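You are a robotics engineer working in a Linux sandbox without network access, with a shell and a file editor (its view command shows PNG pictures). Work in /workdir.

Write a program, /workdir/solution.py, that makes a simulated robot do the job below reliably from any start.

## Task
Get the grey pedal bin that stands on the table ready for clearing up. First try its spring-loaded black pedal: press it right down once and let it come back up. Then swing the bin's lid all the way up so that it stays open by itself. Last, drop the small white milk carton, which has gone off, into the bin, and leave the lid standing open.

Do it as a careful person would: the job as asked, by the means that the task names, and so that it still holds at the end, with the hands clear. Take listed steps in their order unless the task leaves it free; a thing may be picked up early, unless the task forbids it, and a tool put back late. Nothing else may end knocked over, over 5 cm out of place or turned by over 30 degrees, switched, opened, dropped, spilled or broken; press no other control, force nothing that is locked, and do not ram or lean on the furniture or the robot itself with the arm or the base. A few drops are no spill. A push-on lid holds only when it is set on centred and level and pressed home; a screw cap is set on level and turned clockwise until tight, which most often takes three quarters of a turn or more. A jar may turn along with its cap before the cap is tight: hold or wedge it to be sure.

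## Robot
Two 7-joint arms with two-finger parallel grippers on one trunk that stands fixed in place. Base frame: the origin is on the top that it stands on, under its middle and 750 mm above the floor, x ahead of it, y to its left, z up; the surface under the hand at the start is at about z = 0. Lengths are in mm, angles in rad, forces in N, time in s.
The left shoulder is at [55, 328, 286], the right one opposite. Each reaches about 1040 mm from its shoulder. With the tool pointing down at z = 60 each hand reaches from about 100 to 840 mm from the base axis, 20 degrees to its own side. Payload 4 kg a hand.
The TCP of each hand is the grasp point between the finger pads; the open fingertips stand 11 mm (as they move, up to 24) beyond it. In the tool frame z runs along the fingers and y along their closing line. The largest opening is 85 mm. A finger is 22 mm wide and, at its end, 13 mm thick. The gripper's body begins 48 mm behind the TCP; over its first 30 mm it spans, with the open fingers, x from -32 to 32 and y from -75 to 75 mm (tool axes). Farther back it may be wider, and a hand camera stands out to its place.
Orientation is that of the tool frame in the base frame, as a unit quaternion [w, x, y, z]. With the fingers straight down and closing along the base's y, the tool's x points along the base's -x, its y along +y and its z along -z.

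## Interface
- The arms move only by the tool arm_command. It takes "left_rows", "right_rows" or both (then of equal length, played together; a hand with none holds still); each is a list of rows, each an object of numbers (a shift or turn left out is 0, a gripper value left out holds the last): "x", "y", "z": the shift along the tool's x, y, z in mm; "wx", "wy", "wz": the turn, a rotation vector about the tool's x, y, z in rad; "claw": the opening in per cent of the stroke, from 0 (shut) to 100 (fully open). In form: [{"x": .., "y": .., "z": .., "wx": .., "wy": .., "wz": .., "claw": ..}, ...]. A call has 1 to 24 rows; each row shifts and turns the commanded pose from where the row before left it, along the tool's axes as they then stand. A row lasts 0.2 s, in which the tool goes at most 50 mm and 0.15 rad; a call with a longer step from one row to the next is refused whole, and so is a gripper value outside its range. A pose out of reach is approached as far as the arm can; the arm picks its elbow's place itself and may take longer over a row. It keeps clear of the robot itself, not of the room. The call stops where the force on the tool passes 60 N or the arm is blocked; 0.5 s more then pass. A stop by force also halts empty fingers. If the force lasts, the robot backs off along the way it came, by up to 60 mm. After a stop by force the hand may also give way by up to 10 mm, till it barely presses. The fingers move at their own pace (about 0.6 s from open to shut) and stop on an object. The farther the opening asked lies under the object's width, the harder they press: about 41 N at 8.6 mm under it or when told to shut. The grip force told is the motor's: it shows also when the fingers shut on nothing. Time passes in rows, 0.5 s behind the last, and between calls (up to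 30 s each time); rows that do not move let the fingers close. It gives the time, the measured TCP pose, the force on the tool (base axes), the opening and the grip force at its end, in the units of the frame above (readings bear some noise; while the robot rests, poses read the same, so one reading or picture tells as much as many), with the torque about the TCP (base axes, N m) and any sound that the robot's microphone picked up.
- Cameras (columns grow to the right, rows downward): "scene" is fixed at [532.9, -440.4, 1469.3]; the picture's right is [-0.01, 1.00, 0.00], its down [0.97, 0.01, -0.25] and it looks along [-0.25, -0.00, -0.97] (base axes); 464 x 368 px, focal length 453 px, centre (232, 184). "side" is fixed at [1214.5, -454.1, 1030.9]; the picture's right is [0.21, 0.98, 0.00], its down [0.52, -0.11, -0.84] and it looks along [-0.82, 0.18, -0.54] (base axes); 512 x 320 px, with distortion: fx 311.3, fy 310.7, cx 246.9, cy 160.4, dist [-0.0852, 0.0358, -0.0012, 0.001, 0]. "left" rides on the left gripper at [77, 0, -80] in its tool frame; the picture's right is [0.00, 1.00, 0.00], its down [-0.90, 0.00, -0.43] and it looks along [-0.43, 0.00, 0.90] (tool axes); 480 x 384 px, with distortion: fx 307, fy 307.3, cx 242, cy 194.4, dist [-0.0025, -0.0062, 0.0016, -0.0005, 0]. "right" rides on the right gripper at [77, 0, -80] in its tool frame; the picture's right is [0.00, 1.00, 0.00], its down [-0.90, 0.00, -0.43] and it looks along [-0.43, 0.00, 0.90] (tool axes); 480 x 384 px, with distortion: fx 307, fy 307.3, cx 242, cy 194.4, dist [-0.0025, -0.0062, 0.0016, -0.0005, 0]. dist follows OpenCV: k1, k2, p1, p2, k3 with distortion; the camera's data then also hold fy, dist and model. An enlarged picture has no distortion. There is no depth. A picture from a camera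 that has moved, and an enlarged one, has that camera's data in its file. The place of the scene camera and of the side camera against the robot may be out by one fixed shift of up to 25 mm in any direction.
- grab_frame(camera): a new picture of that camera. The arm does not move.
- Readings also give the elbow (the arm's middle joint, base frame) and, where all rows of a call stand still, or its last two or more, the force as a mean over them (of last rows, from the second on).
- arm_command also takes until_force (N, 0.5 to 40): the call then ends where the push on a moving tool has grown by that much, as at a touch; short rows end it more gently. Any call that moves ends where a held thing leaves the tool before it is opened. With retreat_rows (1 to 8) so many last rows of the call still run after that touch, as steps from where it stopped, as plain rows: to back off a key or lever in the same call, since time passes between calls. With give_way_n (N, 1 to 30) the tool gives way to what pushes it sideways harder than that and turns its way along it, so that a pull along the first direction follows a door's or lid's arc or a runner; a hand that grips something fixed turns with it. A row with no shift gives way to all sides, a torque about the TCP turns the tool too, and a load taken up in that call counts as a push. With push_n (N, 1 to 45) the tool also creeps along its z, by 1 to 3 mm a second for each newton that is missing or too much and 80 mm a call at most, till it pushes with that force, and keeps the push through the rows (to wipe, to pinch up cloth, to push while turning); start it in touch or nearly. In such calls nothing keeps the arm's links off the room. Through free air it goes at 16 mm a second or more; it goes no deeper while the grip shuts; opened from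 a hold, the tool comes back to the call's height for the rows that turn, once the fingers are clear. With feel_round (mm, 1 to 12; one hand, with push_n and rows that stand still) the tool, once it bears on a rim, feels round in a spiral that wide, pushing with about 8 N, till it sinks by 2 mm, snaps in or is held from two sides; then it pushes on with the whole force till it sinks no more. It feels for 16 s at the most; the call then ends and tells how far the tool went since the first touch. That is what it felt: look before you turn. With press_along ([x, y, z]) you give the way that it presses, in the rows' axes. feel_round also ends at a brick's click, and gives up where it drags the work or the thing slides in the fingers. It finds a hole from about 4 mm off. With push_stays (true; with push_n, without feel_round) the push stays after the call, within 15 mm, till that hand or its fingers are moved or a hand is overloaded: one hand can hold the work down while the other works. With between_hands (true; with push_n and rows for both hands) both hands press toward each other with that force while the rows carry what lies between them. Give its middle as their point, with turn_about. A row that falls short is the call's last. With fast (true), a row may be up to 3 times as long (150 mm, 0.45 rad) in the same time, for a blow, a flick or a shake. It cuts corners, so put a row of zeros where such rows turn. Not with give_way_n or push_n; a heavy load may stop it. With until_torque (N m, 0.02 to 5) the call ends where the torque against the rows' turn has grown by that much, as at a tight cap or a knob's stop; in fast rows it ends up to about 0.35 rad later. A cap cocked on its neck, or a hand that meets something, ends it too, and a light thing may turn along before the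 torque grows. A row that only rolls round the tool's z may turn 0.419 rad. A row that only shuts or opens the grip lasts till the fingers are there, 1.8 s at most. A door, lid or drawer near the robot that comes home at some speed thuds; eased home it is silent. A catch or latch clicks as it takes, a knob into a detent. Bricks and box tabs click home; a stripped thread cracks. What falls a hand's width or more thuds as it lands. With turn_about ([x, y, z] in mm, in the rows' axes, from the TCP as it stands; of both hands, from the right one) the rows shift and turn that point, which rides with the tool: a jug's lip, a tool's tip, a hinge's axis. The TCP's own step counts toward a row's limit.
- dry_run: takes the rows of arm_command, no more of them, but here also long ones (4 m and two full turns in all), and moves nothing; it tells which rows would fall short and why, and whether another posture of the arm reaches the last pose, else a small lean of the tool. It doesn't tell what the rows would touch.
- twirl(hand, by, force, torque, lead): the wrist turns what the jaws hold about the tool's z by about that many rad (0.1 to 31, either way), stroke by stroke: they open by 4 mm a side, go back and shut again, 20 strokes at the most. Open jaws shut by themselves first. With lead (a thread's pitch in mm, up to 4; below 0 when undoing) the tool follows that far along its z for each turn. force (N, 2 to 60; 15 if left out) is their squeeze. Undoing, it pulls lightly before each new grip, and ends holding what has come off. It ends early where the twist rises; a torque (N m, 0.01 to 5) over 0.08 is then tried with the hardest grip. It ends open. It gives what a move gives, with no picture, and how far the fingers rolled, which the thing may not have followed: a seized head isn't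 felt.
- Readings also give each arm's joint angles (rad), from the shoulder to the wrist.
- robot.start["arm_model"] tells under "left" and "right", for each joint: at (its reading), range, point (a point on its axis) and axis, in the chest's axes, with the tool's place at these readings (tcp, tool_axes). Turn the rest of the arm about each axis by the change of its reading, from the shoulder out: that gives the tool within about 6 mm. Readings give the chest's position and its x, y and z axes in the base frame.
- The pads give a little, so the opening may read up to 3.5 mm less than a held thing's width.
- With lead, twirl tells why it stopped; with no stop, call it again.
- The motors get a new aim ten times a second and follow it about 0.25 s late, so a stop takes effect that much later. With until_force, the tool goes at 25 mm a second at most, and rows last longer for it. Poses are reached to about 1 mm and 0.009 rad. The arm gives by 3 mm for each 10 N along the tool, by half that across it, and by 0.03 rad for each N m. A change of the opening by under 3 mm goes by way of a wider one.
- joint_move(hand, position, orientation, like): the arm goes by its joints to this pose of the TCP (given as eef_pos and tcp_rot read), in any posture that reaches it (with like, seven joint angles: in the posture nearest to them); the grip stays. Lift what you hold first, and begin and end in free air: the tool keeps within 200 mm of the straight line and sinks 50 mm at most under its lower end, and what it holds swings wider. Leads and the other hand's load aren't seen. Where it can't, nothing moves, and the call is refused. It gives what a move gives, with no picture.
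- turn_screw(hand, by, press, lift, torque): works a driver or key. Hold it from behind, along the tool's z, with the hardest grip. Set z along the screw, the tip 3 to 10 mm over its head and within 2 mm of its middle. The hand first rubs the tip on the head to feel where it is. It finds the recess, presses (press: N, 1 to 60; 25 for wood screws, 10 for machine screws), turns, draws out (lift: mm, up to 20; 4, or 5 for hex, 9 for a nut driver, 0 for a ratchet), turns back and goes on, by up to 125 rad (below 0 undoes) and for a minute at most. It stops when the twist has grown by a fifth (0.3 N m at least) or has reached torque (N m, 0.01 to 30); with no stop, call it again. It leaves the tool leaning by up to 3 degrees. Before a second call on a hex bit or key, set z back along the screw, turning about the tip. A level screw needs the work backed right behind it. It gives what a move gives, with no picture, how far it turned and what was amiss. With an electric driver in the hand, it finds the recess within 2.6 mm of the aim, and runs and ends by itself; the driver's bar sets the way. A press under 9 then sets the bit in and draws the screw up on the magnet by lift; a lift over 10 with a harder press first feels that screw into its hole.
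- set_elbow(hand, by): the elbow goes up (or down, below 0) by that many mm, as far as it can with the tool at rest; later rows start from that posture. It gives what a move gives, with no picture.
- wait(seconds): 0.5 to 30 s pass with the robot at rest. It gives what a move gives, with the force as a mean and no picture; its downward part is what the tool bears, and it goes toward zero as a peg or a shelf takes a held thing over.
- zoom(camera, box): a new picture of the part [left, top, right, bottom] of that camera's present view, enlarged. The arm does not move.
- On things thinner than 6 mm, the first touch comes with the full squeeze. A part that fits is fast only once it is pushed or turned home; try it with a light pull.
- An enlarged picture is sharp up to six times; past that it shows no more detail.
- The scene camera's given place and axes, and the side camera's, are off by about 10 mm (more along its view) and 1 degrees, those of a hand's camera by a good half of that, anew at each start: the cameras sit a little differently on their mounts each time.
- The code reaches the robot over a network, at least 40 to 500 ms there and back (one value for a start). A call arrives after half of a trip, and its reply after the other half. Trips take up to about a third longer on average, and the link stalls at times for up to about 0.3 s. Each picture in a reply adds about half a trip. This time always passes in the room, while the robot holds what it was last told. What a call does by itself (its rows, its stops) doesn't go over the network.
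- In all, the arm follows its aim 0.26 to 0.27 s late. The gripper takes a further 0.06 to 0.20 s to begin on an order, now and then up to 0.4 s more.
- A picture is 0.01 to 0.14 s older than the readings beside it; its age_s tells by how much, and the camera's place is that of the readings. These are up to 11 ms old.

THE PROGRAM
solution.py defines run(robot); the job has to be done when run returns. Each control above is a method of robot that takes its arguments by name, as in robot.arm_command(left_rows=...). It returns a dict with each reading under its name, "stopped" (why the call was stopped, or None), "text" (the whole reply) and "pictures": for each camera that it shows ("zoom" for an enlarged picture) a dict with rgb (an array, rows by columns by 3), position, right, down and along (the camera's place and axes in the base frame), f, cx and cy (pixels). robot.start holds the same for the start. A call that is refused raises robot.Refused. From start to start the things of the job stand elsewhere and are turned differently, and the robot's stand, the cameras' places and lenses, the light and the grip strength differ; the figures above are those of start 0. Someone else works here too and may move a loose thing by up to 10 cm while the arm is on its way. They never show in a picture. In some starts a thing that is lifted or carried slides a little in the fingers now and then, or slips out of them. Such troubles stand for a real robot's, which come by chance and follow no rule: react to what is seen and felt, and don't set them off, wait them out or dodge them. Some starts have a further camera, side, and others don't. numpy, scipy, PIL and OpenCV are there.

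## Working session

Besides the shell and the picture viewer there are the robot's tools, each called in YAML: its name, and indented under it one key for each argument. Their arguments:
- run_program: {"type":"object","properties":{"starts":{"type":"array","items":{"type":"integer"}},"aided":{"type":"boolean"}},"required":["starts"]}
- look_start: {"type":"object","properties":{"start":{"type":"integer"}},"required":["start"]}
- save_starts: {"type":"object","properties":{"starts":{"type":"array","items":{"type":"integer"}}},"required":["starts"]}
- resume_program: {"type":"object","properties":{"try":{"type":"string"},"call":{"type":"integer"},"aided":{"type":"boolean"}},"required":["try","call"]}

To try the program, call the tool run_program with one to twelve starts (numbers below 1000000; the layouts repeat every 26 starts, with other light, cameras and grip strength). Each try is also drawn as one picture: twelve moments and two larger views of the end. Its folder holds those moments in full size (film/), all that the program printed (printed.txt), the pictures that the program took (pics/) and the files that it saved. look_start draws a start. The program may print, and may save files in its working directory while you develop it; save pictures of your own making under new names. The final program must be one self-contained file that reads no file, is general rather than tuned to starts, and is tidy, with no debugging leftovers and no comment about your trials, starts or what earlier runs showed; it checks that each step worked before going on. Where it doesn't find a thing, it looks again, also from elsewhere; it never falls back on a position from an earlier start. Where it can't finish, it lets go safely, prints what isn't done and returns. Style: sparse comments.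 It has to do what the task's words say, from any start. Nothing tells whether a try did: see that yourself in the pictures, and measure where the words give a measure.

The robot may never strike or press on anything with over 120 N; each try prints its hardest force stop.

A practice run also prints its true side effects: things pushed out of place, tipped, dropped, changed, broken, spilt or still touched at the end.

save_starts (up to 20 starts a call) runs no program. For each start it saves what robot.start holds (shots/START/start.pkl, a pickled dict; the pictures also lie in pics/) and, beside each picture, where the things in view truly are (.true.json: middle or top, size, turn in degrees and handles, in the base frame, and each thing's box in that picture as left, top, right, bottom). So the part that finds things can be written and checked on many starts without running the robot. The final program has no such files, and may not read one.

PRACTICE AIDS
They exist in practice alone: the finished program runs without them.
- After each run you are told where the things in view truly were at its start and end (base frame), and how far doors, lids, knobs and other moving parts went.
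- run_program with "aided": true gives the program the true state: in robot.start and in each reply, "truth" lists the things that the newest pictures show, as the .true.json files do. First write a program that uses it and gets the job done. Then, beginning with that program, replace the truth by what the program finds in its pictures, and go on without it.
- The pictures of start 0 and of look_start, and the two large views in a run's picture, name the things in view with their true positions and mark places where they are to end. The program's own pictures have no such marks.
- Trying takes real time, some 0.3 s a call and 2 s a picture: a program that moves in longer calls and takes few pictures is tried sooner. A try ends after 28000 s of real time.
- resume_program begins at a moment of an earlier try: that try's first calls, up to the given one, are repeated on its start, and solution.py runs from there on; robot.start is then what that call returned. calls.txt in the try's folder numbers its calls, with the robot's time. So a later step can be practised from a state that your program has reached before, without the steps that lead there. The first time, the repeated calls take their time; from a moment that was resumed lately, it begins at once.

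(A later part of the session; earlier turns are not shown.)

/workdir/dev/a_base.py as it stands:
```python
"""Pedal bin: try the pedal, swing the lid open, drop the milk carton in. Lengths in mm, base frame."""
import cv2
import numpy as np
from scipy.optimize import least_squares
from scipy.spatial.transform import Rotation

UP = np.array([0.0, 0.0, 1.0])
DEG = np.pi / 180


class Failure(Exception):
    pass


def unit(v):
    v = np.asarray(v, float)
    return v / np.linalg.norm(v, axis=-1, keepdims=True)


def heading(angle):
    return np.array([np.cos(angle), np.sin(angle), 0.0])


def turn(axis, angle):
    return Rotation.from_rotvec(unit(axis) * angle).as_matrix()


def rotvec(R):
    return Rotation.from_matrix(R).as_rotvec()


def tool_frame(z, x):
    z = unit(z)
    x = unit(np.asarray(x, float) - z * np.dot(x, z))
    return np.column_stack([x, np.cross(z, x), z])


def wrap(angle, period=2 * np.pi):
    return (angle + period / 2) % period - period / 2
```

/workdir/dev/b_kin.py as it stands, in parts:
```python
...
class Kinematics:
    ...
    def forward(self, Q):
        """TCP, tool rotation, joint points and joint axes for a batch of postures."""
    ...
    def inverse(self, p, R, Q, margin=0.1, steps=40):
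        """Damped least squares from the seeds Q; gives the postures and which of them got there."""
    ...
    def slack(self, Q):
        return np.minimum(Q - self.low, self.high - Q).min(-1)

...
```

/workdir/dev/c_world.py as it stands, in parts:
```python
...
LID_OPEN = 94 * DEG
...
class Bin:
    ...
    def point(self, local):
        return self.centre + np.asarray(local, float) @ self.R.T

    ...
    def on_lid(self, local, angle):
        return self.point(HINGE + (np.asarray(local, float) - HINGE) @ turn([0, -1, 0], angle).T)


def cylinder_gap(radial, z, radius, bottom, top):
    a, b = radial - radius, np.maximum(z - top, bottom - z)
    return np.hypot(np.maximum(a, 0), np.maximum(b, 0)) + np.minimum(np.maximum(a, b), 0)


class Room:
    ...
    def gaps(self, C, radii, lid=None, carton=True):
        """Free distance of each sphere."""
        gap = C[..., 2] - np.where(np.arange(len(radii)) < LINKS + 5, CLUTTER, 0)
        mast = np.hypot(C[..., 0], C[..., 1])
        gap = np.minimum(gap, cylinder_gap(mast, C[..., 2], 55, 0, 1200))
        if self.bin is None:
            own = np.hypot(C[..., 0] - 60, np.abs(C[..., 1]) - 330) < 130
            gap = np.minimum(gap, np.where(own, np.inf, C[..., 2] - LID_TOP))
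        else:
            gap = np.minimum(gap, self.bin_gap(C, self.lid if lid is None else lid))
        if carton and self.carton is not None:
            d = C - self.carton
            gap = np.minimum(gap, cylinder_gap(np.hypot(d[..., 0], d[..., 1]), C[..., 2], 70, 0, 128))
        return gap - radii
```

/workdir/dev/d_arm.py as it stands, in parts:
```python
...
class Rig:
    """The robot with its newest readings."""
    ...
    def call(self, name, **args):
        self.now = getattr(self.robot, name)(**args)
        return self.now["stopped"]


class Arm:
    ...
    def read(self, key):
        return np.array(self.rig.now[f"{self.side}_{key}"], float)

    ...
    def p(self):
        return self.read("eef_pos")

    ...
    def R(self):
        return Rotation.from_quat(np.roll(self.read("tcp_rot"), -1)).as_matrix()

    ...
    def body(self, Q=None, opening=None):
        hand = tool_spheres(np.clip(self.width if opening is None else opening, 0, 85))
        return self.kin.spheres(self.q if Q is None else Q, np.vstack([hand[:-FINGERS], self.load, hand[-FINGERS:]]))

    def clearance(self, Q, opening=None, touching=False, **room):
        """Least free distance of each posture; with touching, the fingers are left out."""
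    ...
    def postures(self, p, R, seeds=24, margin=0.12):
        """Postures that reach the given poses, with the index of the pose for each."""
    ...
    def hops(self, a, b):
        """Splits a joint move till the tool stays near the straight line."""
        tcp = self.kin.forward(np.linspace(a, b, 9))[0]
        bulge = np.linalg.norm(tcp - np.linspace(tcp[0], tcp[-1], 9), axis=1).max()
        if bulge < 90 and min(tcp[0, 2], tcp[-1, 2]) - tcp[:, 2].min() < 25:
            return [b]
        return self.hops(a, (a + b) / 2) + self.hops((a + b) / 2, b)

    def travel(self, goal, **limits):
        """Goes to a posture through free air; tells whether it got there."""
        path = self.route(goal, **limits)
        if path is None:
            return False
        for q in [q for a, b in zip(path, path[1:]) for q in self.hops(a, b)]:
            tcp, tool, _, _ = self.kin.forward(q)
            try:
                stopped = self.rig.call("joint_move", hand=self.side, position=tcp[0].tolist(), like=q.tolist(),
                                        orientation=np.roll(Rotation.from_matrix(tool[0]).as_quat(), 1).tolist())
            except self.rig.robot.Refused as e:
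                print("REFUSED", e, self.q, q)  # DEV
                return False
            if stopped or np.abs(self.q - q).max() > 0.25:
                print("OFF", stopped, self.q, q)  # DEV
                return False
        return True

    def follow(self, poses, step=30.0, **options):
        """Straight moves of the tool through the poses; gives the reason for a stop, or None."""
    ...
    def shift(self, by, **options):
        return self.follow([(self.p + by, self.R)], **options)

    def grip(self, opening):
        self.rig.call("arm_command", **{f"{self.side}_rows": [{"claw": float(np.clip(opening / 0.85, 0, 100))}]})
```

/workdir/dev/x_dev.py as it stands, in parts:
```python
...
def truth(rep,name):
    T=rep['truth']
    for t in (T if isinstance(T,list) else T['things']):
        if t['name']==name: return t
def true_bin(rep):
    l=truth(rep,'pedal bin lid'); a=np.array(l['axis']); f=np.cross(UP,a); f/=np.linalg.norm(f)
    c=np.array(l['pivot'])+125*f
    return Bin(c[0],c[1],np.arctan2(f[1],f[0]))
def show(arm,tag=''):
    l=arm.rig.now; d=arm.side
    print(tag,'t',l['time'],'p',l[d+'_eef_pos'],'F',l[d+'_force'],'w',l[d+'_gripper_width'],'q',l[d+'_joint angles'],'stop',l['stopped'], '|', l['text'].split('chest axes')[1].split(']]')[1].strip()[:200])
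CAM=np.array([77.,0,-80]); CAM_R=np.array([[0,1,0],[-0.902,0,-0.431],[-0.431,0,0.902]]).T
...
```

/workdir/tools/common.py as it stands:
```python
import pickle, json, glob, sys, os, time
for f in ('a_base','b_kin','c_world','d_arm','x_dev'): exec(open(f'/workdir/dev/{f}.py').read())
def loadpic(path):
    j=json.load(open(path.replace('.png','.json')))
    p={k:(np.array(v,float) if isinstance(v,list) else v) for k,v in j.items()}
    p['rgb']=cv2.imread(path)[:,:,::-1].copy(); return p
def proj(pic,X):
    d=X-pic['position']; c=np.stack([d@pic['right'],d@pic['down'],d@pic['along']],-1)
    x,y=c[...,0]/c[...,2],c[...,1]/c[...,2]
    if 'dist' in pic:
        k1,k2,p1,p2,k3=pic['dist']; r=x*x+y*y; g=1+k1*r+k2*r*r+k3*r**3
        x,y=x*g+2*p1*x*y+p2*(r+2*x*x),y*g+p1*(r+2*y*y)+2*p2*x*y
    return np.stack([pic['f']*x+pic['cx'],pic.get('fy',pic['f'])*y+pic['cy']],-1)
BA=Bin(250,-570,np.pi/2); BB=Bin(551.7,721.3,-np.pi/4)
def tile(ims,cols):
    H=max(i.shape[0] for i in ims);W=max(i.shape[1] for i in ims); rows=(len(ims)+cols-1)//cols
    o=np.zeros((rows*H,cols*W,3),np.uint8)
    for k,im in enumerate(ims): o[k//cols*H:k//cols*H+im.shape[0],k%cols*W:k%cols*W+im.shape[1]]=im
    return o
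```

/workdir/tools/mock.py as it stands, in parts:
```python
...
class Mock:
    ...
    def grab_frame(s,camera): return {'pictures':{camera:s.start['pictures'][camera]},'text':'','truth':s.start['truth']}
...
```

View /workdir/view/a.png

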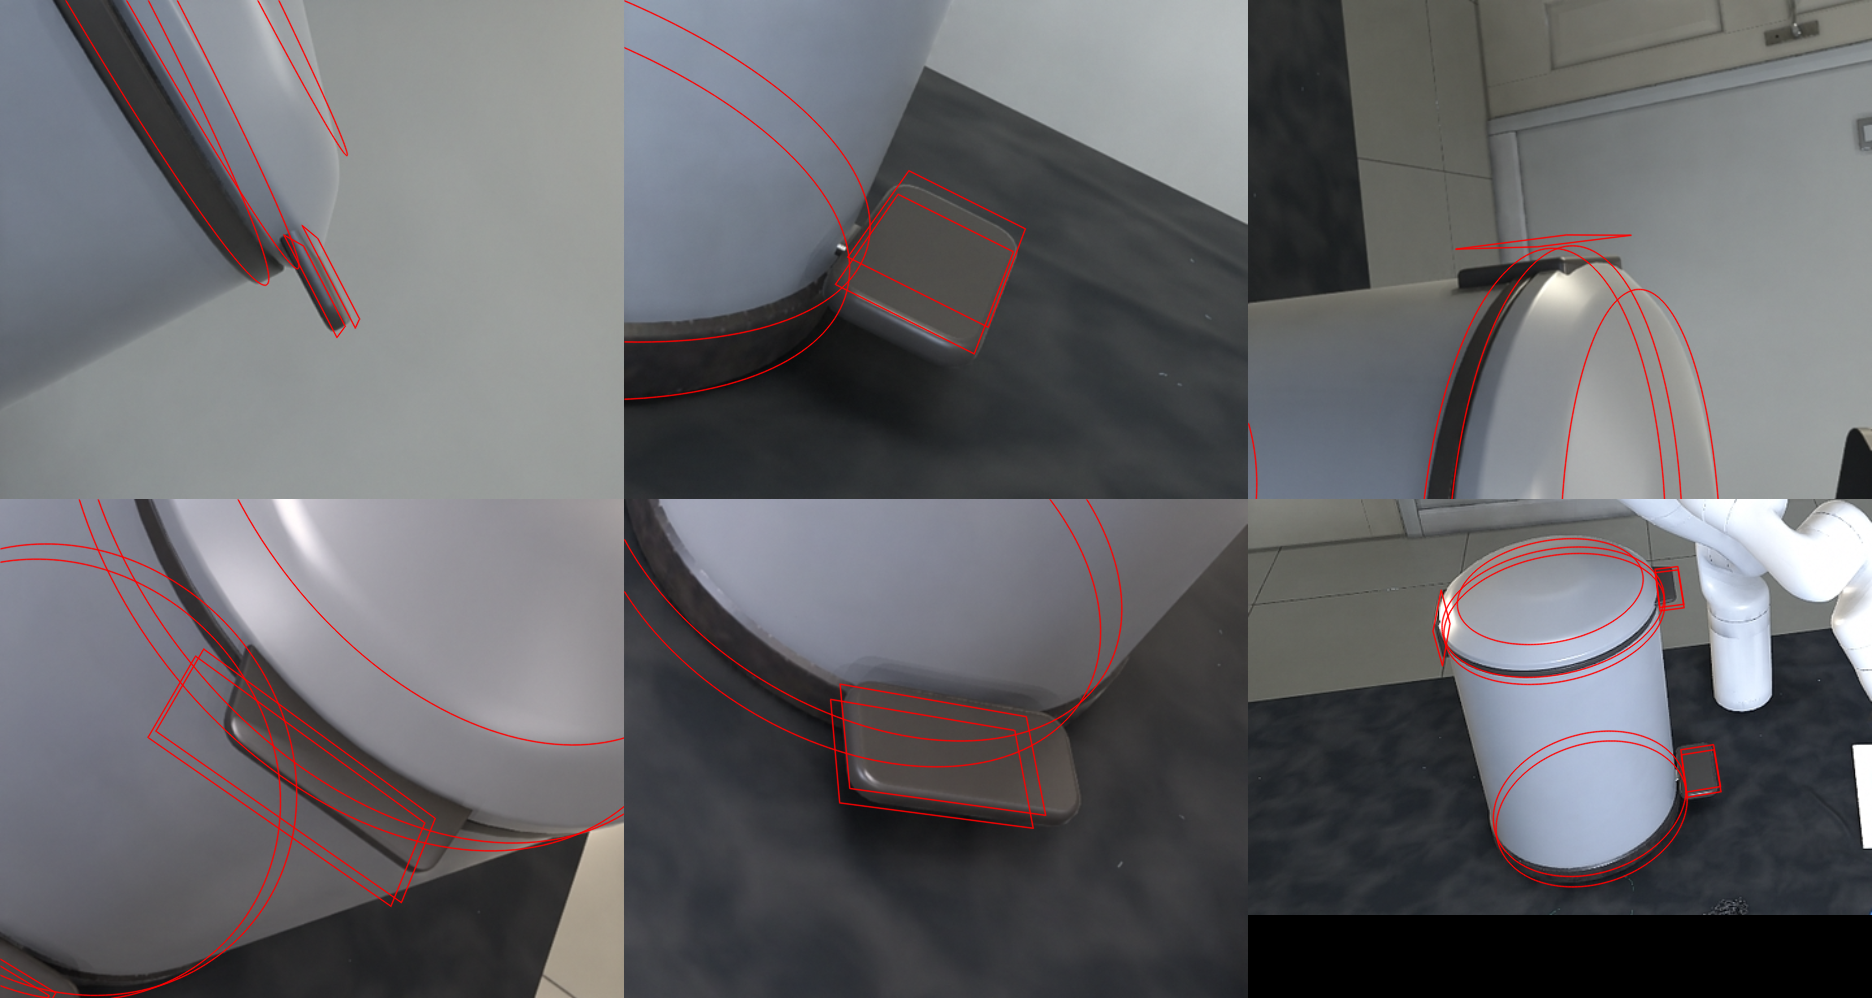

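```bash
cd /workdir; cat > dev/e3.py <<'E'
TIP=np.array([[x,y,24.] for x in(-11,11) for y in(-13,13)])
def best_path(arm,P,R,seeds,score):
    """P (n,k,3), R (n,k,3,3)"""
    Q,i=arm.postures(P[:,0],R[:,0],seeds=seeds,margin=0.2)
    T=[Q]
    for k in range(1,P.shape[1]):
        q,ok=arm.kin.inverse(P[i,k],R[i,k],T[-1],margin=0.1,steps=10)
        T=[t[ok] for t in T]+[q[ok]]; i=i[ok]
    T=np.stack(T,1)
    s=score(T,i); o=np.argsort(-s)
    return T[o],i[o],s[o]
def run(robot):
    rig=Rig(robot); b=rig.room.bin=true_bin(robot.start); m=np.array(truth(robot.start,'milk carton')['centre']); rig.room.carton=m
    arm=rig.arms[0] if b.centre[1]>0 else rig.arms[1]; rng=rig.rng
    log=[]
    arm.grip(0); show(arm,'shut')
    n=150; az=rng.uniform(-70,70,n)*DEG; tilt=rng.uniform(20,40,n)*DEG; roll=rng.uniform(-1.5,1.5,n)
    Rs=np.array([tool_frame(-(heading(b.yaw+a)*np.sin(t)+UP*np.cos(t)),b.front)@turn(UP,r) for a,t,r in zip(az,tilt,roll)])
    low=(Rs@TIP.T)[:,2].min(1)
    P=np.stack([b.point([152,0,0])-Rs[:,:,2]*[24,24,0]+(z-low)[:,None]*UP for z in(100,60,44,14)],1); R=np.repeat(Rs[:,None],4,1)
    def score(T,i):
        c=np.min([arm.clearance(T[:,k],touching=True,lid=l*DEG) for k in range(4) for l in(0,30,60,90)],0)
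        return np.minimum(c,20)+40*np.minimum(arm.kin.slack(T).min(1),0.4)-np.abs(T[:,0]-arm.q).sum(1)-10*tilt[i]
    T,i,s=best_path(arm,P,R,8,score)
    for k in range(3):
        print('pedal',s[k],az[i[k]]/DEG,tilt[i[k]]/DEG,roll[i[k]]/DEG,arm.clearance(T[k],touching=True),T[k,0])
        if arm.travel(T[k,0]): break
    show(arm,'above'); P=P[i[k]]; R=R[i[k],0]
    arm.follow([(P[2]+6*UP,R)]); show(arm,'near')
    for j in range(20):
        st=arm.follow([(P[2]+(6-2.5*(j+1))*UP,R)])
        print('dz %.1f'%(arm.p[2]-P[2][2]),arm.read('force'),st,rig.now['text'].split('chest axes')[1].split(']]')[1].strip()[:200])
        if st or np.linalg.norm(arm.read('force'))>40: break
    robot.grab_frame(camera='side')
    arm.follow([(P[0],R)],step=5); show(arm,'back')
    # lid
    n=200; yaw=rng.uniform(-65,65,n)*DEG; yaw2=np.clip(yaw+rng.normal(0,15,n)*DEG,-65*DEG,65*DEG); pitch=rng.uniform(0,12,n)*DEG; pitch2=rng.uniform(-30,30,n)*DEG; roll=rng.choice([0,np.pi/2,-np.pi/2],n)
    angles=np.r_[0,0,np.arange(0,97,8)]*DEG
    P=np.zeros((n,len(angles),3)); R=np.zeros((n,len(angles),3,3))
    for j in range(n):
        for k,a in enumerate(angles):
            t=a/LID_OPEN; y=yaw[j]+t*(yaw2[j]-yaw[j]); pt=pitch[j]+t*(pitch2[j]-pitch[j])
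            R[j,k]=tool_frame(-heading(b.yaw+y)*np.cos(pt)+UP*np.sin(pt),UP)@turn(UP,roll[j])
            spot=b.on_lid([133,0,348],a); out=b.on_lid([134,0,348],a)-spot; nrm=b.on_lid([133,0,349],a)-spot; side=b.R[:,1]
            c=TIP@R[j,k].T
            P[j,k]=spot-nrm*(c@nrm).max()-side*(c@side).mean()-out*((c@out).min() if k<3 else (c@out)[np.argmax(c@(nrm-0.01*out))])
    P[:,0]+=50*b.front-12*UP; P[:,1]-=12*UP
    def score(T,i):
        c=np.min([arm.clearance(T[:,k],touching=True,lid=min(a,LID_OPEN)) for k,a in enumerate(angles)],0)
        return np.minimum(c,15)+40*np.minimum(arm.kin.slack(T).min(1),0.4)-0.5*np.abs(T[:,0]-arm.q).sum(1)-2*np.abs(np.diff(T,axis=1)).sum((1,2))-5*np.abs(yaw[i])
    T,i,s=best_path(arm,P,R,8,score)
    for k in range(3):
        j=i[k]; print('lid',s[k],yaw[j]/DEG,yaw2[j]/DEG,pitch[j]/DEG,pitch2[j]/DEG,roll[j]/DEG,T[k,0],T[k,-1])
        if arm.travel(T[k,0]): break
    show(arm,'before')
    for kk in range(1,len(angles)):
        st=arm.follow([(P[j,kk],R[j,kk])],step=12)
        print(round(angles[kk]/DEG),arm.read('force'),'err',arm.p-P[j,kk],'q',arm.q,'dq',arm.q-T[k,kk],'cl',arm.clearance(arm.q,touching=True,lid=angles[kk]),st,rig.now['text'].split('chest axes')[1].split(']]')[1].strip()[:200])
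        if kk%4==0: r=robot.grab_frame(camera='side'); print('   lid',(truth(r,'pedal bin lid') or {}).get('now'))
        if st or np.linalg.norm(arm.read('force'))>15: break
    arm.shift(100*b.front); r=robot.grab_frame(camera='side'); print(truth(r,'pedal bin lid'))
E
cat dev/a_base.py dev/b_kin.py dev/c_world.py dev/d_arm.py dev/x_dev.py dev/e3.py > solution.py
python3 - <<'E'
s=open('/workdir/dev/d_arm.py').read()
s=s.replace("if stopped or np.abs(self.q - q).max() > 0.25:","if stopped or np.abs(self.body()[0] - self.body(q)[0]).max() > 40:")
open('/workdir/dev/d_arm.py','w').write(s)
E
cat dev/a_base.py dev/b_kin.py dev/c_world.py dev/d_arm.py dev/x_dev.py dev/e3.py > solution.py; python3 tools/mock.py 9 3 | grep -E "^(pedal|lid|calls|96|48|MOCK)"
```

```text
pedal 20.503952412700052 -58.23785189846613 39.565314276802916 -18.18795516952343 [16.64 16.64 16.63 16.63] [ 0.66  0.69  0.86  2.11 -0.05  1.08  2.25]
lid 18.09573830802323 -33.981747775334185 -24.771791732264656 3.4836834915675077 4.9999008767791935 -90.0 [1.31 1.6  1.71 1.92 0.07 1.55 0.14] [0.73 0.95 2.08 1.86 0.61 0.62 0.25]
48 [0.  0.4 0.5] err [-0.21 -0.09  0.18] q [1.13 1.23 2.06 1.96 0.45 1.09 0.28] dq [ 0.  0.  0. -0.  0. -0.  0.] cl [27.49] None 
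96 [0.  0.4 0.5] err [-0.34 -0.08 -0.04] q [0.73 0.95 2.08 1.86 0.6  0.62 0.25] dq [-0.  0.  0.  0. -0. -0.  0.] cl [34.46] None 
calls 42 cpu 6.2549426555633545
pedal 25.67740979725176 -42.208173768704256 27.761334635690385 14.607446725923742 [24.59 24.59 24.66 20.03] [ 2.5  -1.13  2.11  1.12  1.38  1.51  0.64]
lid 17.795740839334627 -37.331962384178595 -36.53951940397694 9.814038438032838 -21.83153051400854 90.0 [ 0.46  1.47  1.27  0.86  0.49  1.38 -0.2 ] [0.17 0.55 1.18 1.04 0.43 1.11 0.55]
48 [-0.4  0.5 -0.8] err [-0.13  0.1   0.11] q [0.45 0.92 1.29 1.06 0.53 1.18 0.16] dq [-0. -0.  0.  0. -0. -0. -0.] cl [23.74] None 
96 [-0.4  0.5 -0.8] err [ 0.04 -0.18 -0.07] q [0.17 0.55 1.19 1.04 0.43 1.11 0.55] dq [ 0.  0.  0.  0. -0. -0.  0.] cl [31.95] None 
calls 44 cpu 5.78568696975708
```

run_program:
  starts: [9,3]
  aided: true

```text
start 9: the program ran to its end; ended at 65 s after 47 calls; force stops 0; side effects: none; picture: runs/007_start9/film.png
truly, at the start (base frame, mm): pedal middle [250.0, -420.0, 39.0], turned to -0.0 degrees (shut 0.0, open 6.0); pedal bin lid middle [250.0, -569.0, 363.0], turned to -0.0 degrees (shut 0.0, open 94.0); milk carton middle [582.0, -9.0, 62.0], turned -161.0 degrees; spool of braid middle [330.0, 300.0, 11.0], turned -98.0 degrees; long wooden rule middle [410.0, 411.0, 2.0], turned 0.0 degrees; pedal bin middle [250.0, -570.0, 173.0], turned -180.0 degrees; sorting tray middle [530.0, 260.0, 18.0], turned -90.0 degrees; magnifying glass middle [320.0, 150.0, 9.0], turned -10.0 degrees; hook rig middle [555.0, -364.0, 0.0]; hook pouch middle [333.0, -131.0, 11.0]; hook rig middle [575.0, -353.0, 0.0]; empty pouch middle [505.0, -168.0, 2.0]
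truly, at the end (base frame, mm): pedal middle [250.0, -420.0, 39.0], turned to -0.0 degrees (shut 0.0, open 6.0); pedal bin lid middle [250.0, -718.0, 474.0], turned to 94.0 degrees (shut 0.0, open 94.0); milk carton middle [582.0, -9.0, 62.0], turned -161.0 degrees; spool of braid middle [330.0, 300.0, 11.0], turned -98.0 degrees; long wooden rule middle [410.0, 411.0, 2.0], turned 0.0 degrees; sorting tray middle [530.0, 260.0, 18.0], turned -90.0 degrees; magnifying glass middle [320.0, 150.0, 9.0], turned -10.0 degrees
truly, parts that move: pedal turns from 0 (shut) to 6 (open) degrees: -0 at the start, -0 to 6.5 on the way, -0 at the end; pedal bin lid turns from 0 (shut) to 94 (open) degrees: -0 at the start, -0 to 94 on the way, 94 at the end
0.0 [1.32 1.55 1.65 1.92 0.11 1.55 0.07] [0.75 0.91 2.05 1.86 0.7  0.65 0.17]
before t 44.5 p [263.9, -360.6, 321.3] F [-0.2, -0.1, 0.0] w 0.0 q [1.314, 1.513, 1.611, 1.918, 0.127, 1.56, 0.017] stop None | 
0 [-0.4 -0.5  0.2] err [-1.39 -0.27 -0.17] q [ 1.24  1.5   1.6   2.    0.14  1.4  -0.01] dq [ 0.   -0.05 -0.05  0.    0.03  0.   -0.06] cl [23.16] None 
0 [ 0.1 -0.1  0.7] err [1.11 0.23 0.73] q [1.24 1.49 1.64 2.   0.16 1.4  0.02] dq [ 0.   -0.04 -0.04 -0.    0.03  0.01 -0.05] cl [25.03] None 
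8 [-0.2 -0.8 -1.3] err [-0.61  0.99  0.87] q [1.25 1.42 1.7  2.   0.24 1.39 0.04] dq [ 0.01 -0.05 -0.04 -0.    0.03  0.02 -0.06] cl [24.59] None 
16 [-0.3  1.2 -0.7] err [ 1.26 -1.38 -0.11] q [1.24 1.37 1.76 1.99 0.31 1.36 0.07] dq [-0.   -0.04 -0.04 -0.01  0.03  0.02 -0.06] cl [22.78] None 
   lid 14.7
24 [-0.5  0.4 -0.2] err [-0.36  0.99 -1.23] q [1.25 1.32 1.81 1.99 0.38 1.32 0.1 ] dq [ 0.01 -0.04 -0.05  0.    0.04  0.02 -0.06] cl [25.03] None 
32 [-0.8  0.2  0.1] err [-0.08 -0.04  0.17] q [1.23 1.25 1.88 1.98 0.45 1.27 0.13] dq [ 0.02 -0.04 -0.04  0.    0.04  0.02 -0.06] cl [24.5] None 
40 [ 0.   0.  -0.3] err [-0.49 -0.9  -0.18] q [1.2  1.19 1.93 1.97 0.51 1.22 0.14] dq [ 0.02 -0.05 -0.04 -0.    0.05  0.03 -0.06] cl [24.92] None 
48 [ 0.4  0.  -0.9] err [0.19 0.21 0.58] q [1.17 1.15 1.97 1.96 0.56 1.15 0.15] dq [ 0.02 -0.04 -0.04  0.    0.05  0.03 -0.06] cl [27.89] None 
   lid 46.7
56 [ 0.5  0.5 -0.9] err [ 0.48  0.79 -0.23] q [1.13 1.09 2.   1.95 0.6  1.08 0.15] dq [ 0.02 -0.04 -0.04 -0.    0.05  0.04 -0.06] cl [30.85] None 
64 [-0.3  1.   0.2] err [ 0.67  0.61 -0.  ] q [1.08 1.04 2.02 1.94 0.65 1.   0.15] dq [ 0.02 -0.04 -0.04 -0.    0.06  0.04 -0.06] cl [32.78] None 
72 [-0.1 -0.7  0.1] err [-1.63 -0.55 -0.26] q [1.02 0.99 2.04 1.94 0.69 0.91 0.14] dq [ 0.03 -0.04 -0.03  0.01  0.07  0.03 -0.06] cl [33.9] None 
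80 [1.  0.  0.7] err [ 1.46  0.17 -0.25] q [0.93 0.97 2.04 1.93 0.7  0.82 0.13] dq [ 0.01 -0.03 -0.03 -0.    0.05  0.03 -0.05] cl [37.06] None 
   lid 79.9
88 [0.3 0.  0.2] err [-1.34 -0.23  0.39] q [0.87 0.9  2.05 1.86 0.74 0.77 0.15] dq [ 0.02 -0.03 -0.02 -0.    0.06  0.03 -0.05] cl [37.53] None 
96 [-1.3  5.9 -0.2] err [0.06 2.02 0.16] q [0.77 0.88 2.02 1.86 0.76 0.69 0.12] dq [ 0.02 -0.03 -0.02  0.    0.06  0.03 -0.05] cl [36.47] None 
{'name': 'pedal bin lid', 'centre': [250.0, -718.0, 474.0], 'handles': [[250.0, -715.0, 610.0]], 'moves': 'turns', 'axis': [1.0, 0.0, 0.0], 'pivot': [250.0, -695.0, 349.0], 'now': 94.0, 'shut_open': [0.0, 94.0]}

start 3: the program ran to its end; ended at 75 s after 51 calls; force stops 0; side effects: none; picture: runs/007_start3/film.png
truly, at the start (base frame, mm): pedal middle [658.0, 615.0, 39.0], turned to -0.0 degrees (shut 0.0, open 6.0); pedal bin lid middle [552.0, 721.0, 363.0], turned to -0.0 degrees (shut 0.0, open 94.0); milk carton middle [663.0, 118.0, 63.0], turned 69.0 degrees; hook rig middle [430.0, 317.0, 0.0]; hook rig middle [406.0, 285.0, 0.0]; hook rig middle [437.0, 325.0, 0.0]; hook rig middle [475.0, 338.0, 0.0]; hook rig middle [482.0, 360.0, 0.0]; unsorted hook rig middle [302.0, -158.0, 0.0]
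truly, at the end (base frame, mm): pedal middle [656.0, 614.0, 39.0], turned to -0.0 degrees (shut 0.0, open 6.0); pedal bin lid middle [447.0, 826.0, 474.0], turned to 94.0 degrees (shut 0.0, open 94.0); milk carton middle [663.0, 118.0, 63.0], turned 69.0 degrees; bin top [551.0, 721.0, 24.0], turned 45.0 degrees; unsorted hook rig middle [302.0, -158.0, 0.0]
truly, parts that move: pedal turns from 0 (shut) to 6 (open) degrees: -0 at the start, -0 to 6.5 on the way, -0 at the end; pedal bin lid turns from 0 (shut) to 94 (open) degrees: -0 at the start, -0 to 94 on the way, 94 at the end
0.2 ] [0.17 0.55 1.18 1.04 0.43 1.11 0.55]
before t 51.9 p [690.2, 562.6, 318.9] F [-0.4, -0.1, 0.7] w 0.0 q [0.45, 1.456, 1.222, 0.852, 0.534, 1.393, -0.218] stop None | 
0 [ 0.2 -0.4 -0.7] err [-1.55  1.63 -1.  ] q [ 0.5   1.44  1.26  1.1   0.54  1.21 -0.29] dq [-0.   -0.01 -0.03  0.01  0.03  0.   -0.02] cl [24.27] None 
0 [-0.7 -0.5  0.3] err [ 1.35 -0.57  0.3 ] q [ 0.5   1.42  1.26  1.08  0.55  1.22 -0.27] dq [-0.01 -0.01 -0.03 -0.01  0.03  0.01 -0.01] cl [27.76] None 
8 [ 0.3 -1.  -2.1] err [-0.66 -1.04 -0.14] q [ 0.5   1.32  1.26  1.1   0.56  1.2  -0.21] dq [-0.   -0.02 -0.03  0.01  0.04  0.01 -0.02] cl [23.93] None 
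16 [ 0.6 -0.2 -1.2] err [0.55 0.51 1.16] q [ 0.49  1.24  1.26  1.09  0.56  1.2  -0.14] dq [-0.01 -0.01 -0.03 -0.01  0.04  0.01 -0.02] cl [23.11] None 
   lid 15.0
24 [ 1.1  0.7 -0.3] err [-0.81  0.09 -0.4 ] q [ 0.49  1.15  1.26  1.08  0.57  1.2  -0.07] dq [-0.01 -0.02 -0.04 -0.    0.04  0.02 -0.02] cl [22.44] None 
32 [ 0.2  0.2 -0.9] err [ 1.09 -1.04  1.03] q [0.48 1.06 1.25 1.07 0.58 1.2  0.  ] dq [-0.01 -0.02 -0.04 -0.01  0.05  0.01 -0.02] cl [23.79] None 
40 [ 0.9  0.3 -0.3] err [-0.39  1.47 -1.43] q [0.47 0.99 1.28 1.08 0.56 1.18 0.08] dq [-0.   -0.01 -0.02  0.01  0.02 -0.   -0.01] cl [21.63] None 
48 [-0.2  0.7  0.1] err [0.47 0.6  1.91] q [0.44 0.91 1.26 1.05 0.55 1.19 0.15] dq [-0.01 -0.01 -0.02 -0.01  0.02  0.01 -0.01] cl [24.39] None 
   lid 47.1
56 [-0.8 -0.6 -0.1] err [-0.38 -1.41 -0.26] q [0.42 0.83 1.25 1.05 0.55 1.18 0.22] dq [-0.   -0.01 -0.03 -0.    0.02  0.01 -0.01] cl [25.11] None 
64 [ 0.1 -0.5 -0.1] err [ 1.08  0.22 -1.4 ] q [0.38 0.77 1.24 1.04 0.55 1.17 0.27] dq [-0.01 -0.01 -0.03  0.    0.03  0.01 -0.02] cl [25.54] None 
72 [0.  0.8 0.6] err [-1.38  1.34  0.45] q [0.34 0.69 1.22 1.04 0.54 1.16 0.34] dq [-0.01 -0.01 -0.03  0.    0.03  0.   -0.02] cl [25.5] None 
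80 [-0.2  0.7  0. ] err [ 0.28 -0.52 -0.45] q [0.29 0.63 1.2  1.04 0.52 1.15 0.4 ] dq [-0.   -0.01 -0.03  0.01  0.03  0.   -0.02] cl [28.93] None 
   lid 78.9
88 [-0.6  0.2  0.1] err [ 0.39  0.35 -0.81] q [0.22 0.58 1.17 1.03 0.49 1.14 0.47] dq [-0.02 -0.01 -0.04 -0.01  0.03  0.01 -0.02] cl [29.74] None 
96 [ 3.4 -3.3  1.6] err [ 4.34 -4.48  1.03] q [0.17 0.54 1.14 1.03 0.47 1.13 0.54] dq [-0.01 -0.01 -0.04 -0.01  0.03  0.02 -0.01] cl [37.76] None 
{'name': 'pedal bin lid', 'centre': [447.0, 826.0, 474.0], 'handles': [[449.0, 824.0, 610.0]], 'moves': 'turns', 'axis': [-0.71, -0.7, 0.0], 'pivot': [463.0, 810.0, 349.0], 'now': 94.0, 'shut_open': [0.0, 94.0]}
```

```bash
cd /workdir; for s in 9 3; do grep -B100 -m1 '^back' runs/007_start$s/printed.txt | cut -c1-170; done
```

```text
shut t 1.4 p [373.8, -335.7, 390.0] F [0.7, 1.2, 0.6] w 0.0 q [1.995, -0.686, 1.086, 1.62, 0.62, 1.831, 2.3] stop None | 
pedal 20.50078535132907 -58.23785189846613 39.565314276802916 -18.18795516952343 [16.64 16.64 16.63 16.63] [ 0.65  0.69  0.86  2.11 -0.05  1.08  2.25]
above t 7.2 p [262.9, -409.8, 127.3] F [0.6, -0.8, 0.6] w 0.0 q [0.653, 0.691, 0.853, 2.114, -0.049, 1.075, 2.244] stop None | 
near t 8.3 p [263.2, -410.3, 76.7] F [0.0, 0.0, 0.5] w 0.0 q [0.586, 0.806, 0.759, 2.135, -0.117, 0.941, 2.244] stop None | 
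dz 4.6 [-0.4 -0.4 -0.3] None 
dz 0.9 [-0.3 -0.9 -0.8] None 
dz -1.6 [-0.2 -0.4 -0.2] None 
dz -3.4 [-1.2 -0.5  2.2] None 
dz -4.4 [0.5 2.5 6.3] None 
dz -6.6 [ 0.9  1.9 13.9] None 
dz -11.9 [ 1.3  7.5 14.4] None 
dz -14.2 [ 2.3  6.6 12. ] None 
dz -16.7 [ 3.4  6.9 11.6] None 
dz -19.0 [ 2.7  7.3 11.6] None 
dz -21.9 [ 3.2  5.4 10.7] None 
dz -24.8 [ 2.7  2.7 10.2] None 
dz -26.4 [3.2 2.7 8.9] None 
dz -28.9 [ 2.9 -0.1  7.8] None 
dz -32.3 [ 2.2 -2.5  7.7] None 
dz -33.2 [ 1.6 -3.4  8.3] None 
dz -34.0 [-0.4 -4.6 18.2] None 
dz -34.7 [-1.2 -4.2 29.7] None 
dz -35.6 [ 0.4 -5.  45.5] None 
back t 29.2 p [261.6, -409.7, 111.8] F [-0.2, 0.4, 0.5] w 0.0 q [0.614, 0.702, 0.81, 2.135, -0.065, 1.018, 2.248] stop None | heard: thud
shut t 1.5 p [373.9, 335.6, 390.1] F [-0.2, -0.3, 0.1] w 0.0 q [1.904, -0.581, 1.162, 1.62, 0.536, 1.749, 2.435] stop None | 
pedal 25.676409797251754 -42.208173768704256 27.761334635690385 14.607446725923742 [24.59 24.59 24.66 20.03] [ 2.5  -1.13  2.11  1.12  1.38  1.51  0.64]
above t 8.9 p [659.6, 603.0, 128.3] F [-0.6, 0.9, -0.7] w 0.0 q [2.498, -1.133, 2.108, 1.115, 1.386, 1.511, 0.641] stop None | 
near t 10.1 p [659.2, 603.3, 77.9] F [0.1, 0.4, 0.7] w 0.0 q [2.498, -1.199, 2.135, 1.154, 1.431, 1.452, 0.576] stop None | 
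dz 4.5 [0.1 0.4 0. ] None 
dz 0.8 [ 0.   0.  -0.3] None 
dz -1.5 [ 0.3 -0.7 -1.6] None 
dz -2.1 [ 0.8 -1.9  2.5] None 
dz -2.9 [ 0.1 -1.4  6.9] None 
dz -3.4 [-0.7 -3.5 14.9] None 
dz -10.2 [ 1.7 -2.4 13.9] None 
dz -14.5 [ 4.8 -1.2 13. ] None 
dz -16.7 [ 6.4 -1.5 11.7] None 
dz -19.7 [ 6.9 -1.4 10.8] None 
dz -22.6 [ 5.4 -0.7 10.1] None heard: click
dz -24.7 [ 5.3 -0.3  9. ] None 
dz -27.7 [ 2.9 -1.3  7.6] None 
dz -30.5 [ 0.7 -0.2  6.9] None 
dz -31.9 [-3.2 -1.8  9.7] None 
dz -32.0 [-4.1 -1.9 11.3] None 
dz -32.3 [-7.2 -2.1 17.8] None 
dz -32.5 [-11.   -4.2  26.5] None 
dz -32.7 [-10.2  -4.5  35.9] None 
dz -32.8 [-13.8  -2.8  50. ] None 
back t 32.5 p [657.2, 599.7, 90.9] F [-0.7, -0.4, 0.0] w 0.0 q [2.489, -1.189, 2.101, 1.14, 1.417, 1.485, 0.613] stop None | heard: thud
```

View /workdir/runs/007_start3/film.png

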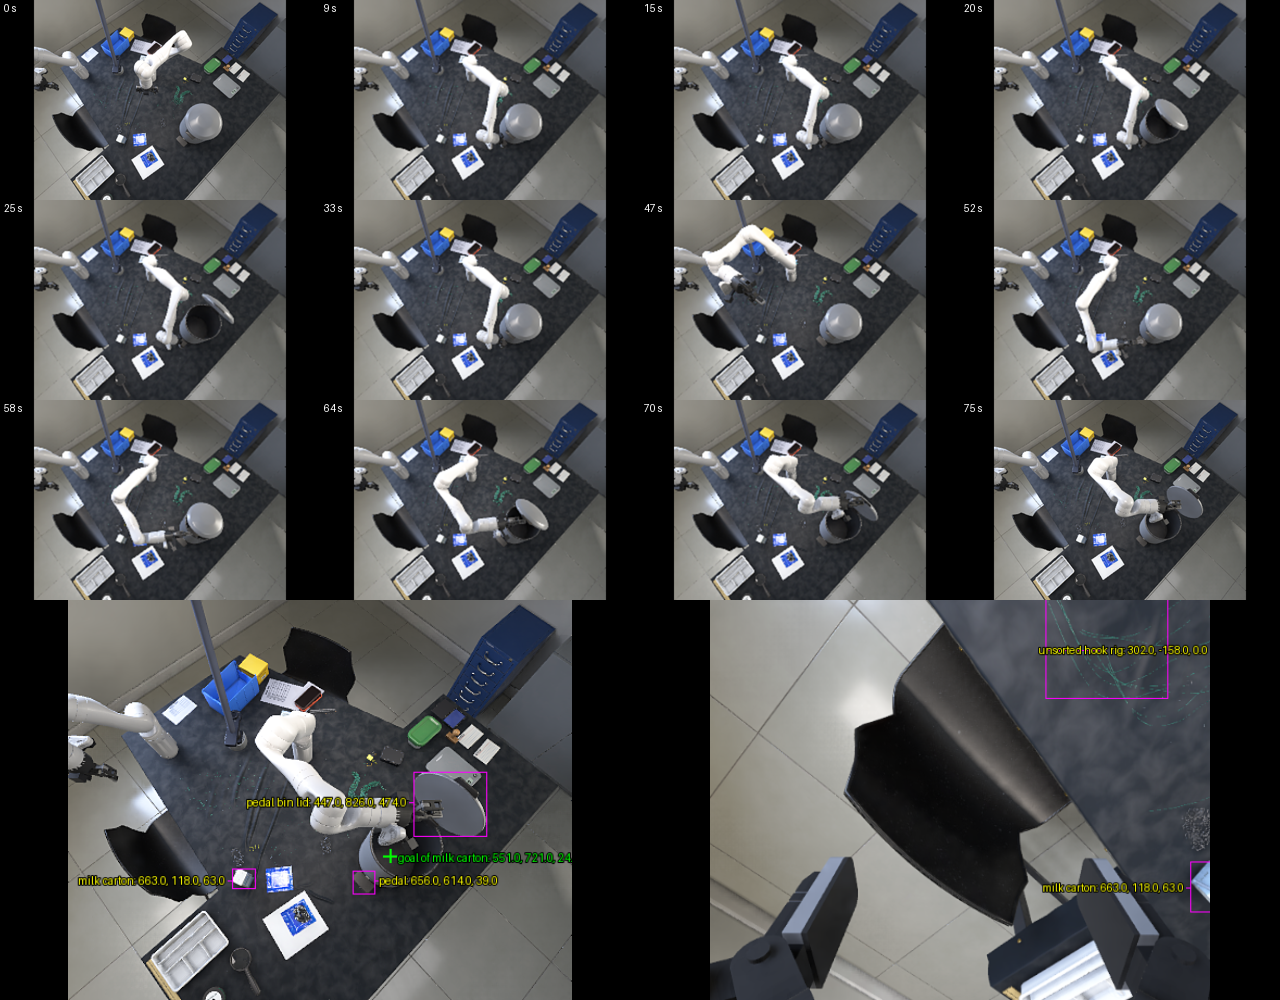

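```bash
cd /workdir; cat > /tmp/t.py <<'E'
exec(open('tools/common.py').read())
sys.path.insert(0,'tools'); from mock import Mock
for st,a,b,other in [(3,[1.9,-0.58,1.16,1.62,0.54,1.75,2.44],[1.17,0.98,1.07,2.07,1.18,0.99,2.53],None),(9,[0.17,0.7,-0.43,2.31,-2.15,1.68,2.92],[0.28,1.27,-0.47,0.74,-1.48,1.81,1.95],None)]:
    m=Mock(globals(),st); rig=Rig(m); rig.room.bin=true_bin(m.start); arm=rig.arms[0]
    Q=np.linspace(a,b,9); tcp,R,P,A=arm.kin.forward(Q)
    print(tcp.round(0).T, np.linalg.norm(tcp-np.linspace(tcp[0],tcp[-1],9),axis=1), arm.clearance(Q), (rotvec(R[0].T@R)).round(2).T,P[:,3].T.round(0),sep='\n')
# mast from pictures
for i,cam,px in[(0,'scene',[(365,140),(421,0)]),(0,'side',[(283,196),(279,16)])]:
    p=pickle.load(open(f'shots/{i}/start.pkl','rb'))['pictures'][cam]
    for u,v in px:
        d=p['along']+p['right']*(u-p['cx'])/p['f']+p['down']*(v-p['cy'])/p['f']
        print(cam,[ (p['position']+d*(z-p['position'][2])/d[2]).round(0) for z in (20,600,900)], (p['position']+d*(0-p['position'][1])/d[1]).round(0))
E
python3 /tmp/t.py
```

```text
[[374. 391. 408. 425. 443. 461. 479. 495. 505.]
 [337. 347. 358. 368. 376. 384. 395. 412. 437.]
 [390. 399. 409. 418. 423. 422. 411. 389. 357.]]
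[ 0.   13.26 27.36 40.74 50.76 54.39 48.69 31.15  0.  ]
[130.65 143.26 156.65 169.56 122.8   59.27  26.72  37.56  73.56]
[[ 0.   -0.22 -0.46 -0.7  -0.95 -1.18 -1.4  -1.58 -1.72]
 [ 0.   -0.14 -0.26 -0.33 -0.36 -0.35 -0.27 -0.15  0.04]
 [ 0.   -0.04 -0.05 -0.03  0.02  0.1   0.22  0.36  0.52]]
[[142. 105.  80.  69.  72.  90. 120. 160. 206.]
 [541. 476. 402. 322. 241. 165.  99.  46.   9.]
 [641. 678. 700. 707. 697. 672. 632. 580. 516.]]
[[ 359.  383.  404.  423.  440.  456.  471.  487.  503.]
 [ -94. -112. -126. -137. -144. -150. -155. -158. -161.]
 [ 443.  461.  475.  483.  485.  481.  472.  457.  438.]]
[ 0.   22.29 37.75 46.43 48.56 44.47 34.64 19.61  0.  ]
[119.14 124.71 114.43 110.67 110.91 112.13 114.64 119.97 128.88]
[[ 0.   -0.11 -0.23 -0.34 -0.44 -0.54 -0.62 -0.69 -0.73]
 [ 0.    0.07  0.13  0.16  0.16  0.14  0.1   0.04 -0.04]
 [ 0.   -0.03 -0.06 -0.08 -0.08 -0.08 -0.07 -0.06 -0.05]]
[[326. 348. 367. 385. 402. 416. 428. 439. 447.]
 [290. 283. 275. 266. 258. 250. 241. 233. 225.]
 [610. 590. 568. 545. 521. 496. 469. 442. 413.]]
scene [array([-1.,  3., 20.]), array([ 213., -175.,  600.]), array([ 323., -266.,  900.])] [ 2.  0. 29.]
scene [array([-551.,  242.,   20.]), array([-117.,  -31.,  600.]), array([ 107., -172.,  900.])] [-167.    0.  534.]
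side [array([32., -5., 20.]), array([ 710., -263.,  600.]), array([1061., -396.,  900.])] [19.  0.  9.]
side [array([-6111.,  1892.,    20.]), array([-1908.,   546.,   600.]), array([ 266., -150.,  900.])] [-203.    0.  835.]
```

```bash
cd /workdir; python3 - <<'E'
s=open('/workdir/dev/c_world.py').read()
s=s.replace("""        mast = np.hypot(C[..., 0], C[..., 1])
        gap = np.minimum(gap, cylinder_gap(mast, C[..., 2], 55, 0, 1200))
""","""        mast = np.hypot(C[..., 0] + 0.25 * C[..., 2], C[..., 1])
        gap = np.minimum(gap, cylinder_gap(mast, C[..., 2], 60, 0, 1000))
""")
open('/workdir/dev/c_world.py','w').write(s)
E
cat > dev/e4.py <<'E'
def run(robot):
    import pickle
    rig=Rig(robot); b=rig.room.bin=true_bin(robot.start); m=np.array(truth(robot.start,'milk carton')['centre']); rig.room.carton=m
    arm=rig.arms[0] if b.centre[1]>0 else rig.arms[1]; rng=rig.rng; log=[]
    while len(log)<110:
        q0=arm.q; q=np.clip(q0+rng.normal(0,0.55,7),arm.kin.low+0.12,arm.kin.high-0.12)
        Q=np.linspace(q0,q,20); tcp,R,P,_=arm.kin.forward(Q)
        if arm.clearance(Q).min()<20 or len(arm.hops(q0,q))>1 or R[-1,2,2]>0.2 or tcp[-1,0]<200 or tcp[-1,2]>750 or tcp[:,2].min()<200: continue
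        t0=rig.now['time']
        try:
            st=rig.call("joint_move", hand=arm.side, position=tcp[-1].tolist(), like=q.tolist(),orientation=np.roll(Rotation.from_matrix(R[-1]).as_quat(), 1).tolist()); r=None
        except robot.Refused as e: r=str(e); st=None
        log.append((q0,q,arm.q,r,st,rig.now['time']-t0))
    pickle.dump(log,open('log.pkl','wb')); print(sum(l[3] is not None for l in log),set(l[3] for l in log),set(l[4] for l in log))
E
cat dev/a_base.py dev/b_kin.py dev/c_world.py dev/d_arm.py dev/x_dev.py dev/e4.py > solution.py
```

```text
(no output)
```

run_program:
  starts: [3,0]
  aided: true

```text
start 3: the program ran to its end; ended at 337 s after 110 calls; force stops 0; side effects: bin lid was not taken as far as it goes; picture: runs/008_start3/film.png
truly, at the start (base frame, mm): pedal middle [658.0, 615.0, 39.0], turned to -0.0 degrees (shut 0.0, open 6.0); pedal bin lid middle [552.0, 721.0, 363.0], turned to -0.0 degrees (shut 0.0, open 94.0); milk carton middle [663.0, 118.0, 63.0], turned 69.0 degrees; hook rig middle [430.0, 317.0, 0.0]; hook rig middle [406.0, 285.0, 0.0]; hook rig middle [437.0, 325.0, 0.0]; hook rig middle [475.0, 338.0, 0.0]; hook rig middle [482.0, 360.0, 0.0]; unsorted hook rig middle [302.0, -158.0, 0.0]
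truly, at the end (base frame, mm): pedal middle [658.0, 615.0, 39.0], turned to -0.0 degrees (shut 0.0, open 6.0); pedal bin lid middle [552.0, 721.0, 363.0], turned to -0.0 degrees (shut 0.0, open 94.0); milk carton middle [663.0, 118.0, 63.0], turned 69.0 degrees; unsorted hook rig middle [302.0, -158.0, 0.0]
truly, parts that move: pedal turns from 0 (shut) to 6 (open) degrees: -0 at the start, -0 to -0 on the way, -0 at the end; pedal bin lid turns from 0 (shut) to 94 (open) degrees: -0 at the start, -0 to -0 on the way, -0 at the end
1 {None, 'it found no way there; nothing moved'} {None}

start 0: the simulator could not run this start; take another
```

```bash
cd /workdir; ls runs/008*/
```

```text
runs/008_start0/:
pics
printed.txt
solution.py

runs/008_start3/:
calls.txt
film
film.png
log.pkl
pics
printed.txt
solution.py
```

```bash
cd /workdir; cat runs/008_start0/printed.txt | head; ls runs/008_start0/pics; cat > /tmp/t.py <<'E'
exec(open('tools/common.py').read())
sys.path.insert(0,'tools'); from mock import Mock
m=Mock(globals(),0); rig=Rig(m); rig.room.bin=true_bin(m.start); arm=rig.arms[1]
print('clearance at start 0:',arm.clearance(arm.q))
log=pickle.load(open('runs/008_start3/log.pkl','rb'))
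m=Mock(globals(),3); rig=Rig(m); rig.room.bin=true_bin(m.start); arm=rig.arms[0]
E=[]
for q0,q,q1,r,st,dt in log:
    Q=np.linspace(q0,q,9); tcp,R,P,A=arm.kin.forward(Q)
    if r: print('refused',q0,q,'\n',tcp.round(0).T,'\n',P[:,3].round(0).T,'\n',arm.clearance(Q))
    else: E.append((np.abs(arm.body(q)[0]-arm.body(q1)[0]).max(),np.abs(q-q1).max(),dt,np.abs(q-q0).max(),arm.clearance(Q).min()))
E=np.array(E); print(np.percentile(E,[0,10,50,90,99,100],axis=0)); print(np.polyfit(E[:,3],E[:,2],1), np.std(E[:,2]-np.polyval(np.polyfit(E[:,3],E[:,2],1),E[:,3])))
E
timeout 60 python3 /tmp/t.py
cat >> dev/x_dev.py <<'E'
import signal as _sig, os as _os, threading as _th, sys as _sys
def _guard():
    print('DEV GUARD: out of real time'); _sys.stdout.flush(); _os._exit(3)
_t=_th.Timer(600,_guard); _t.daemon=True; _t.start()
E
```

```text
000_left.json
000_left.png
000_right.json
000_right.png
000_scene.json
000_scene.png
000_side.json
000_side.png
clearance at start 0: [36.7]
refused [ 1.68 -0.78  1.49  0.52 -0.11  1.92  2.44] [ 1.41 -1.32  1.15  0.15  0.09  1.92  2.18] 
 [[449. 440. 427. 411. 391. 368. 341. 312. 280.]
 [560. 604. 650. 695. 740. 784. 827. 868. 905.]
 [664. 660. 654. 645. 633. 616. 596. 573. 545.]] 
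 [[104.  95.  85.  74.  62.  49.  35.  20.   6.]
 [620. 641. 660. 677. 693. 706. 717. 726. 733.]
 [588. 568. 546. 524. 500. 475. 449. 423. 396.]] 
 [234.24 225.86 216.87 207.35 198.48 193.07 193.09 200.27 199.59]
[[  0.63   0.     1.5    0.21  31.28]
 [  1.19   0.01   2.28   0.48  47.04]
 [  4.24   0.04   3.     0.71  99.93]
 [ 15.78   0.14   4.1    1.1  211.19]
 [ 46.67   0.23   5.74   1.36 239.78]
 [155.96   1.21   5.8    1.66 249.36]]
[2.6  1.09] 0.39094399796420054
```

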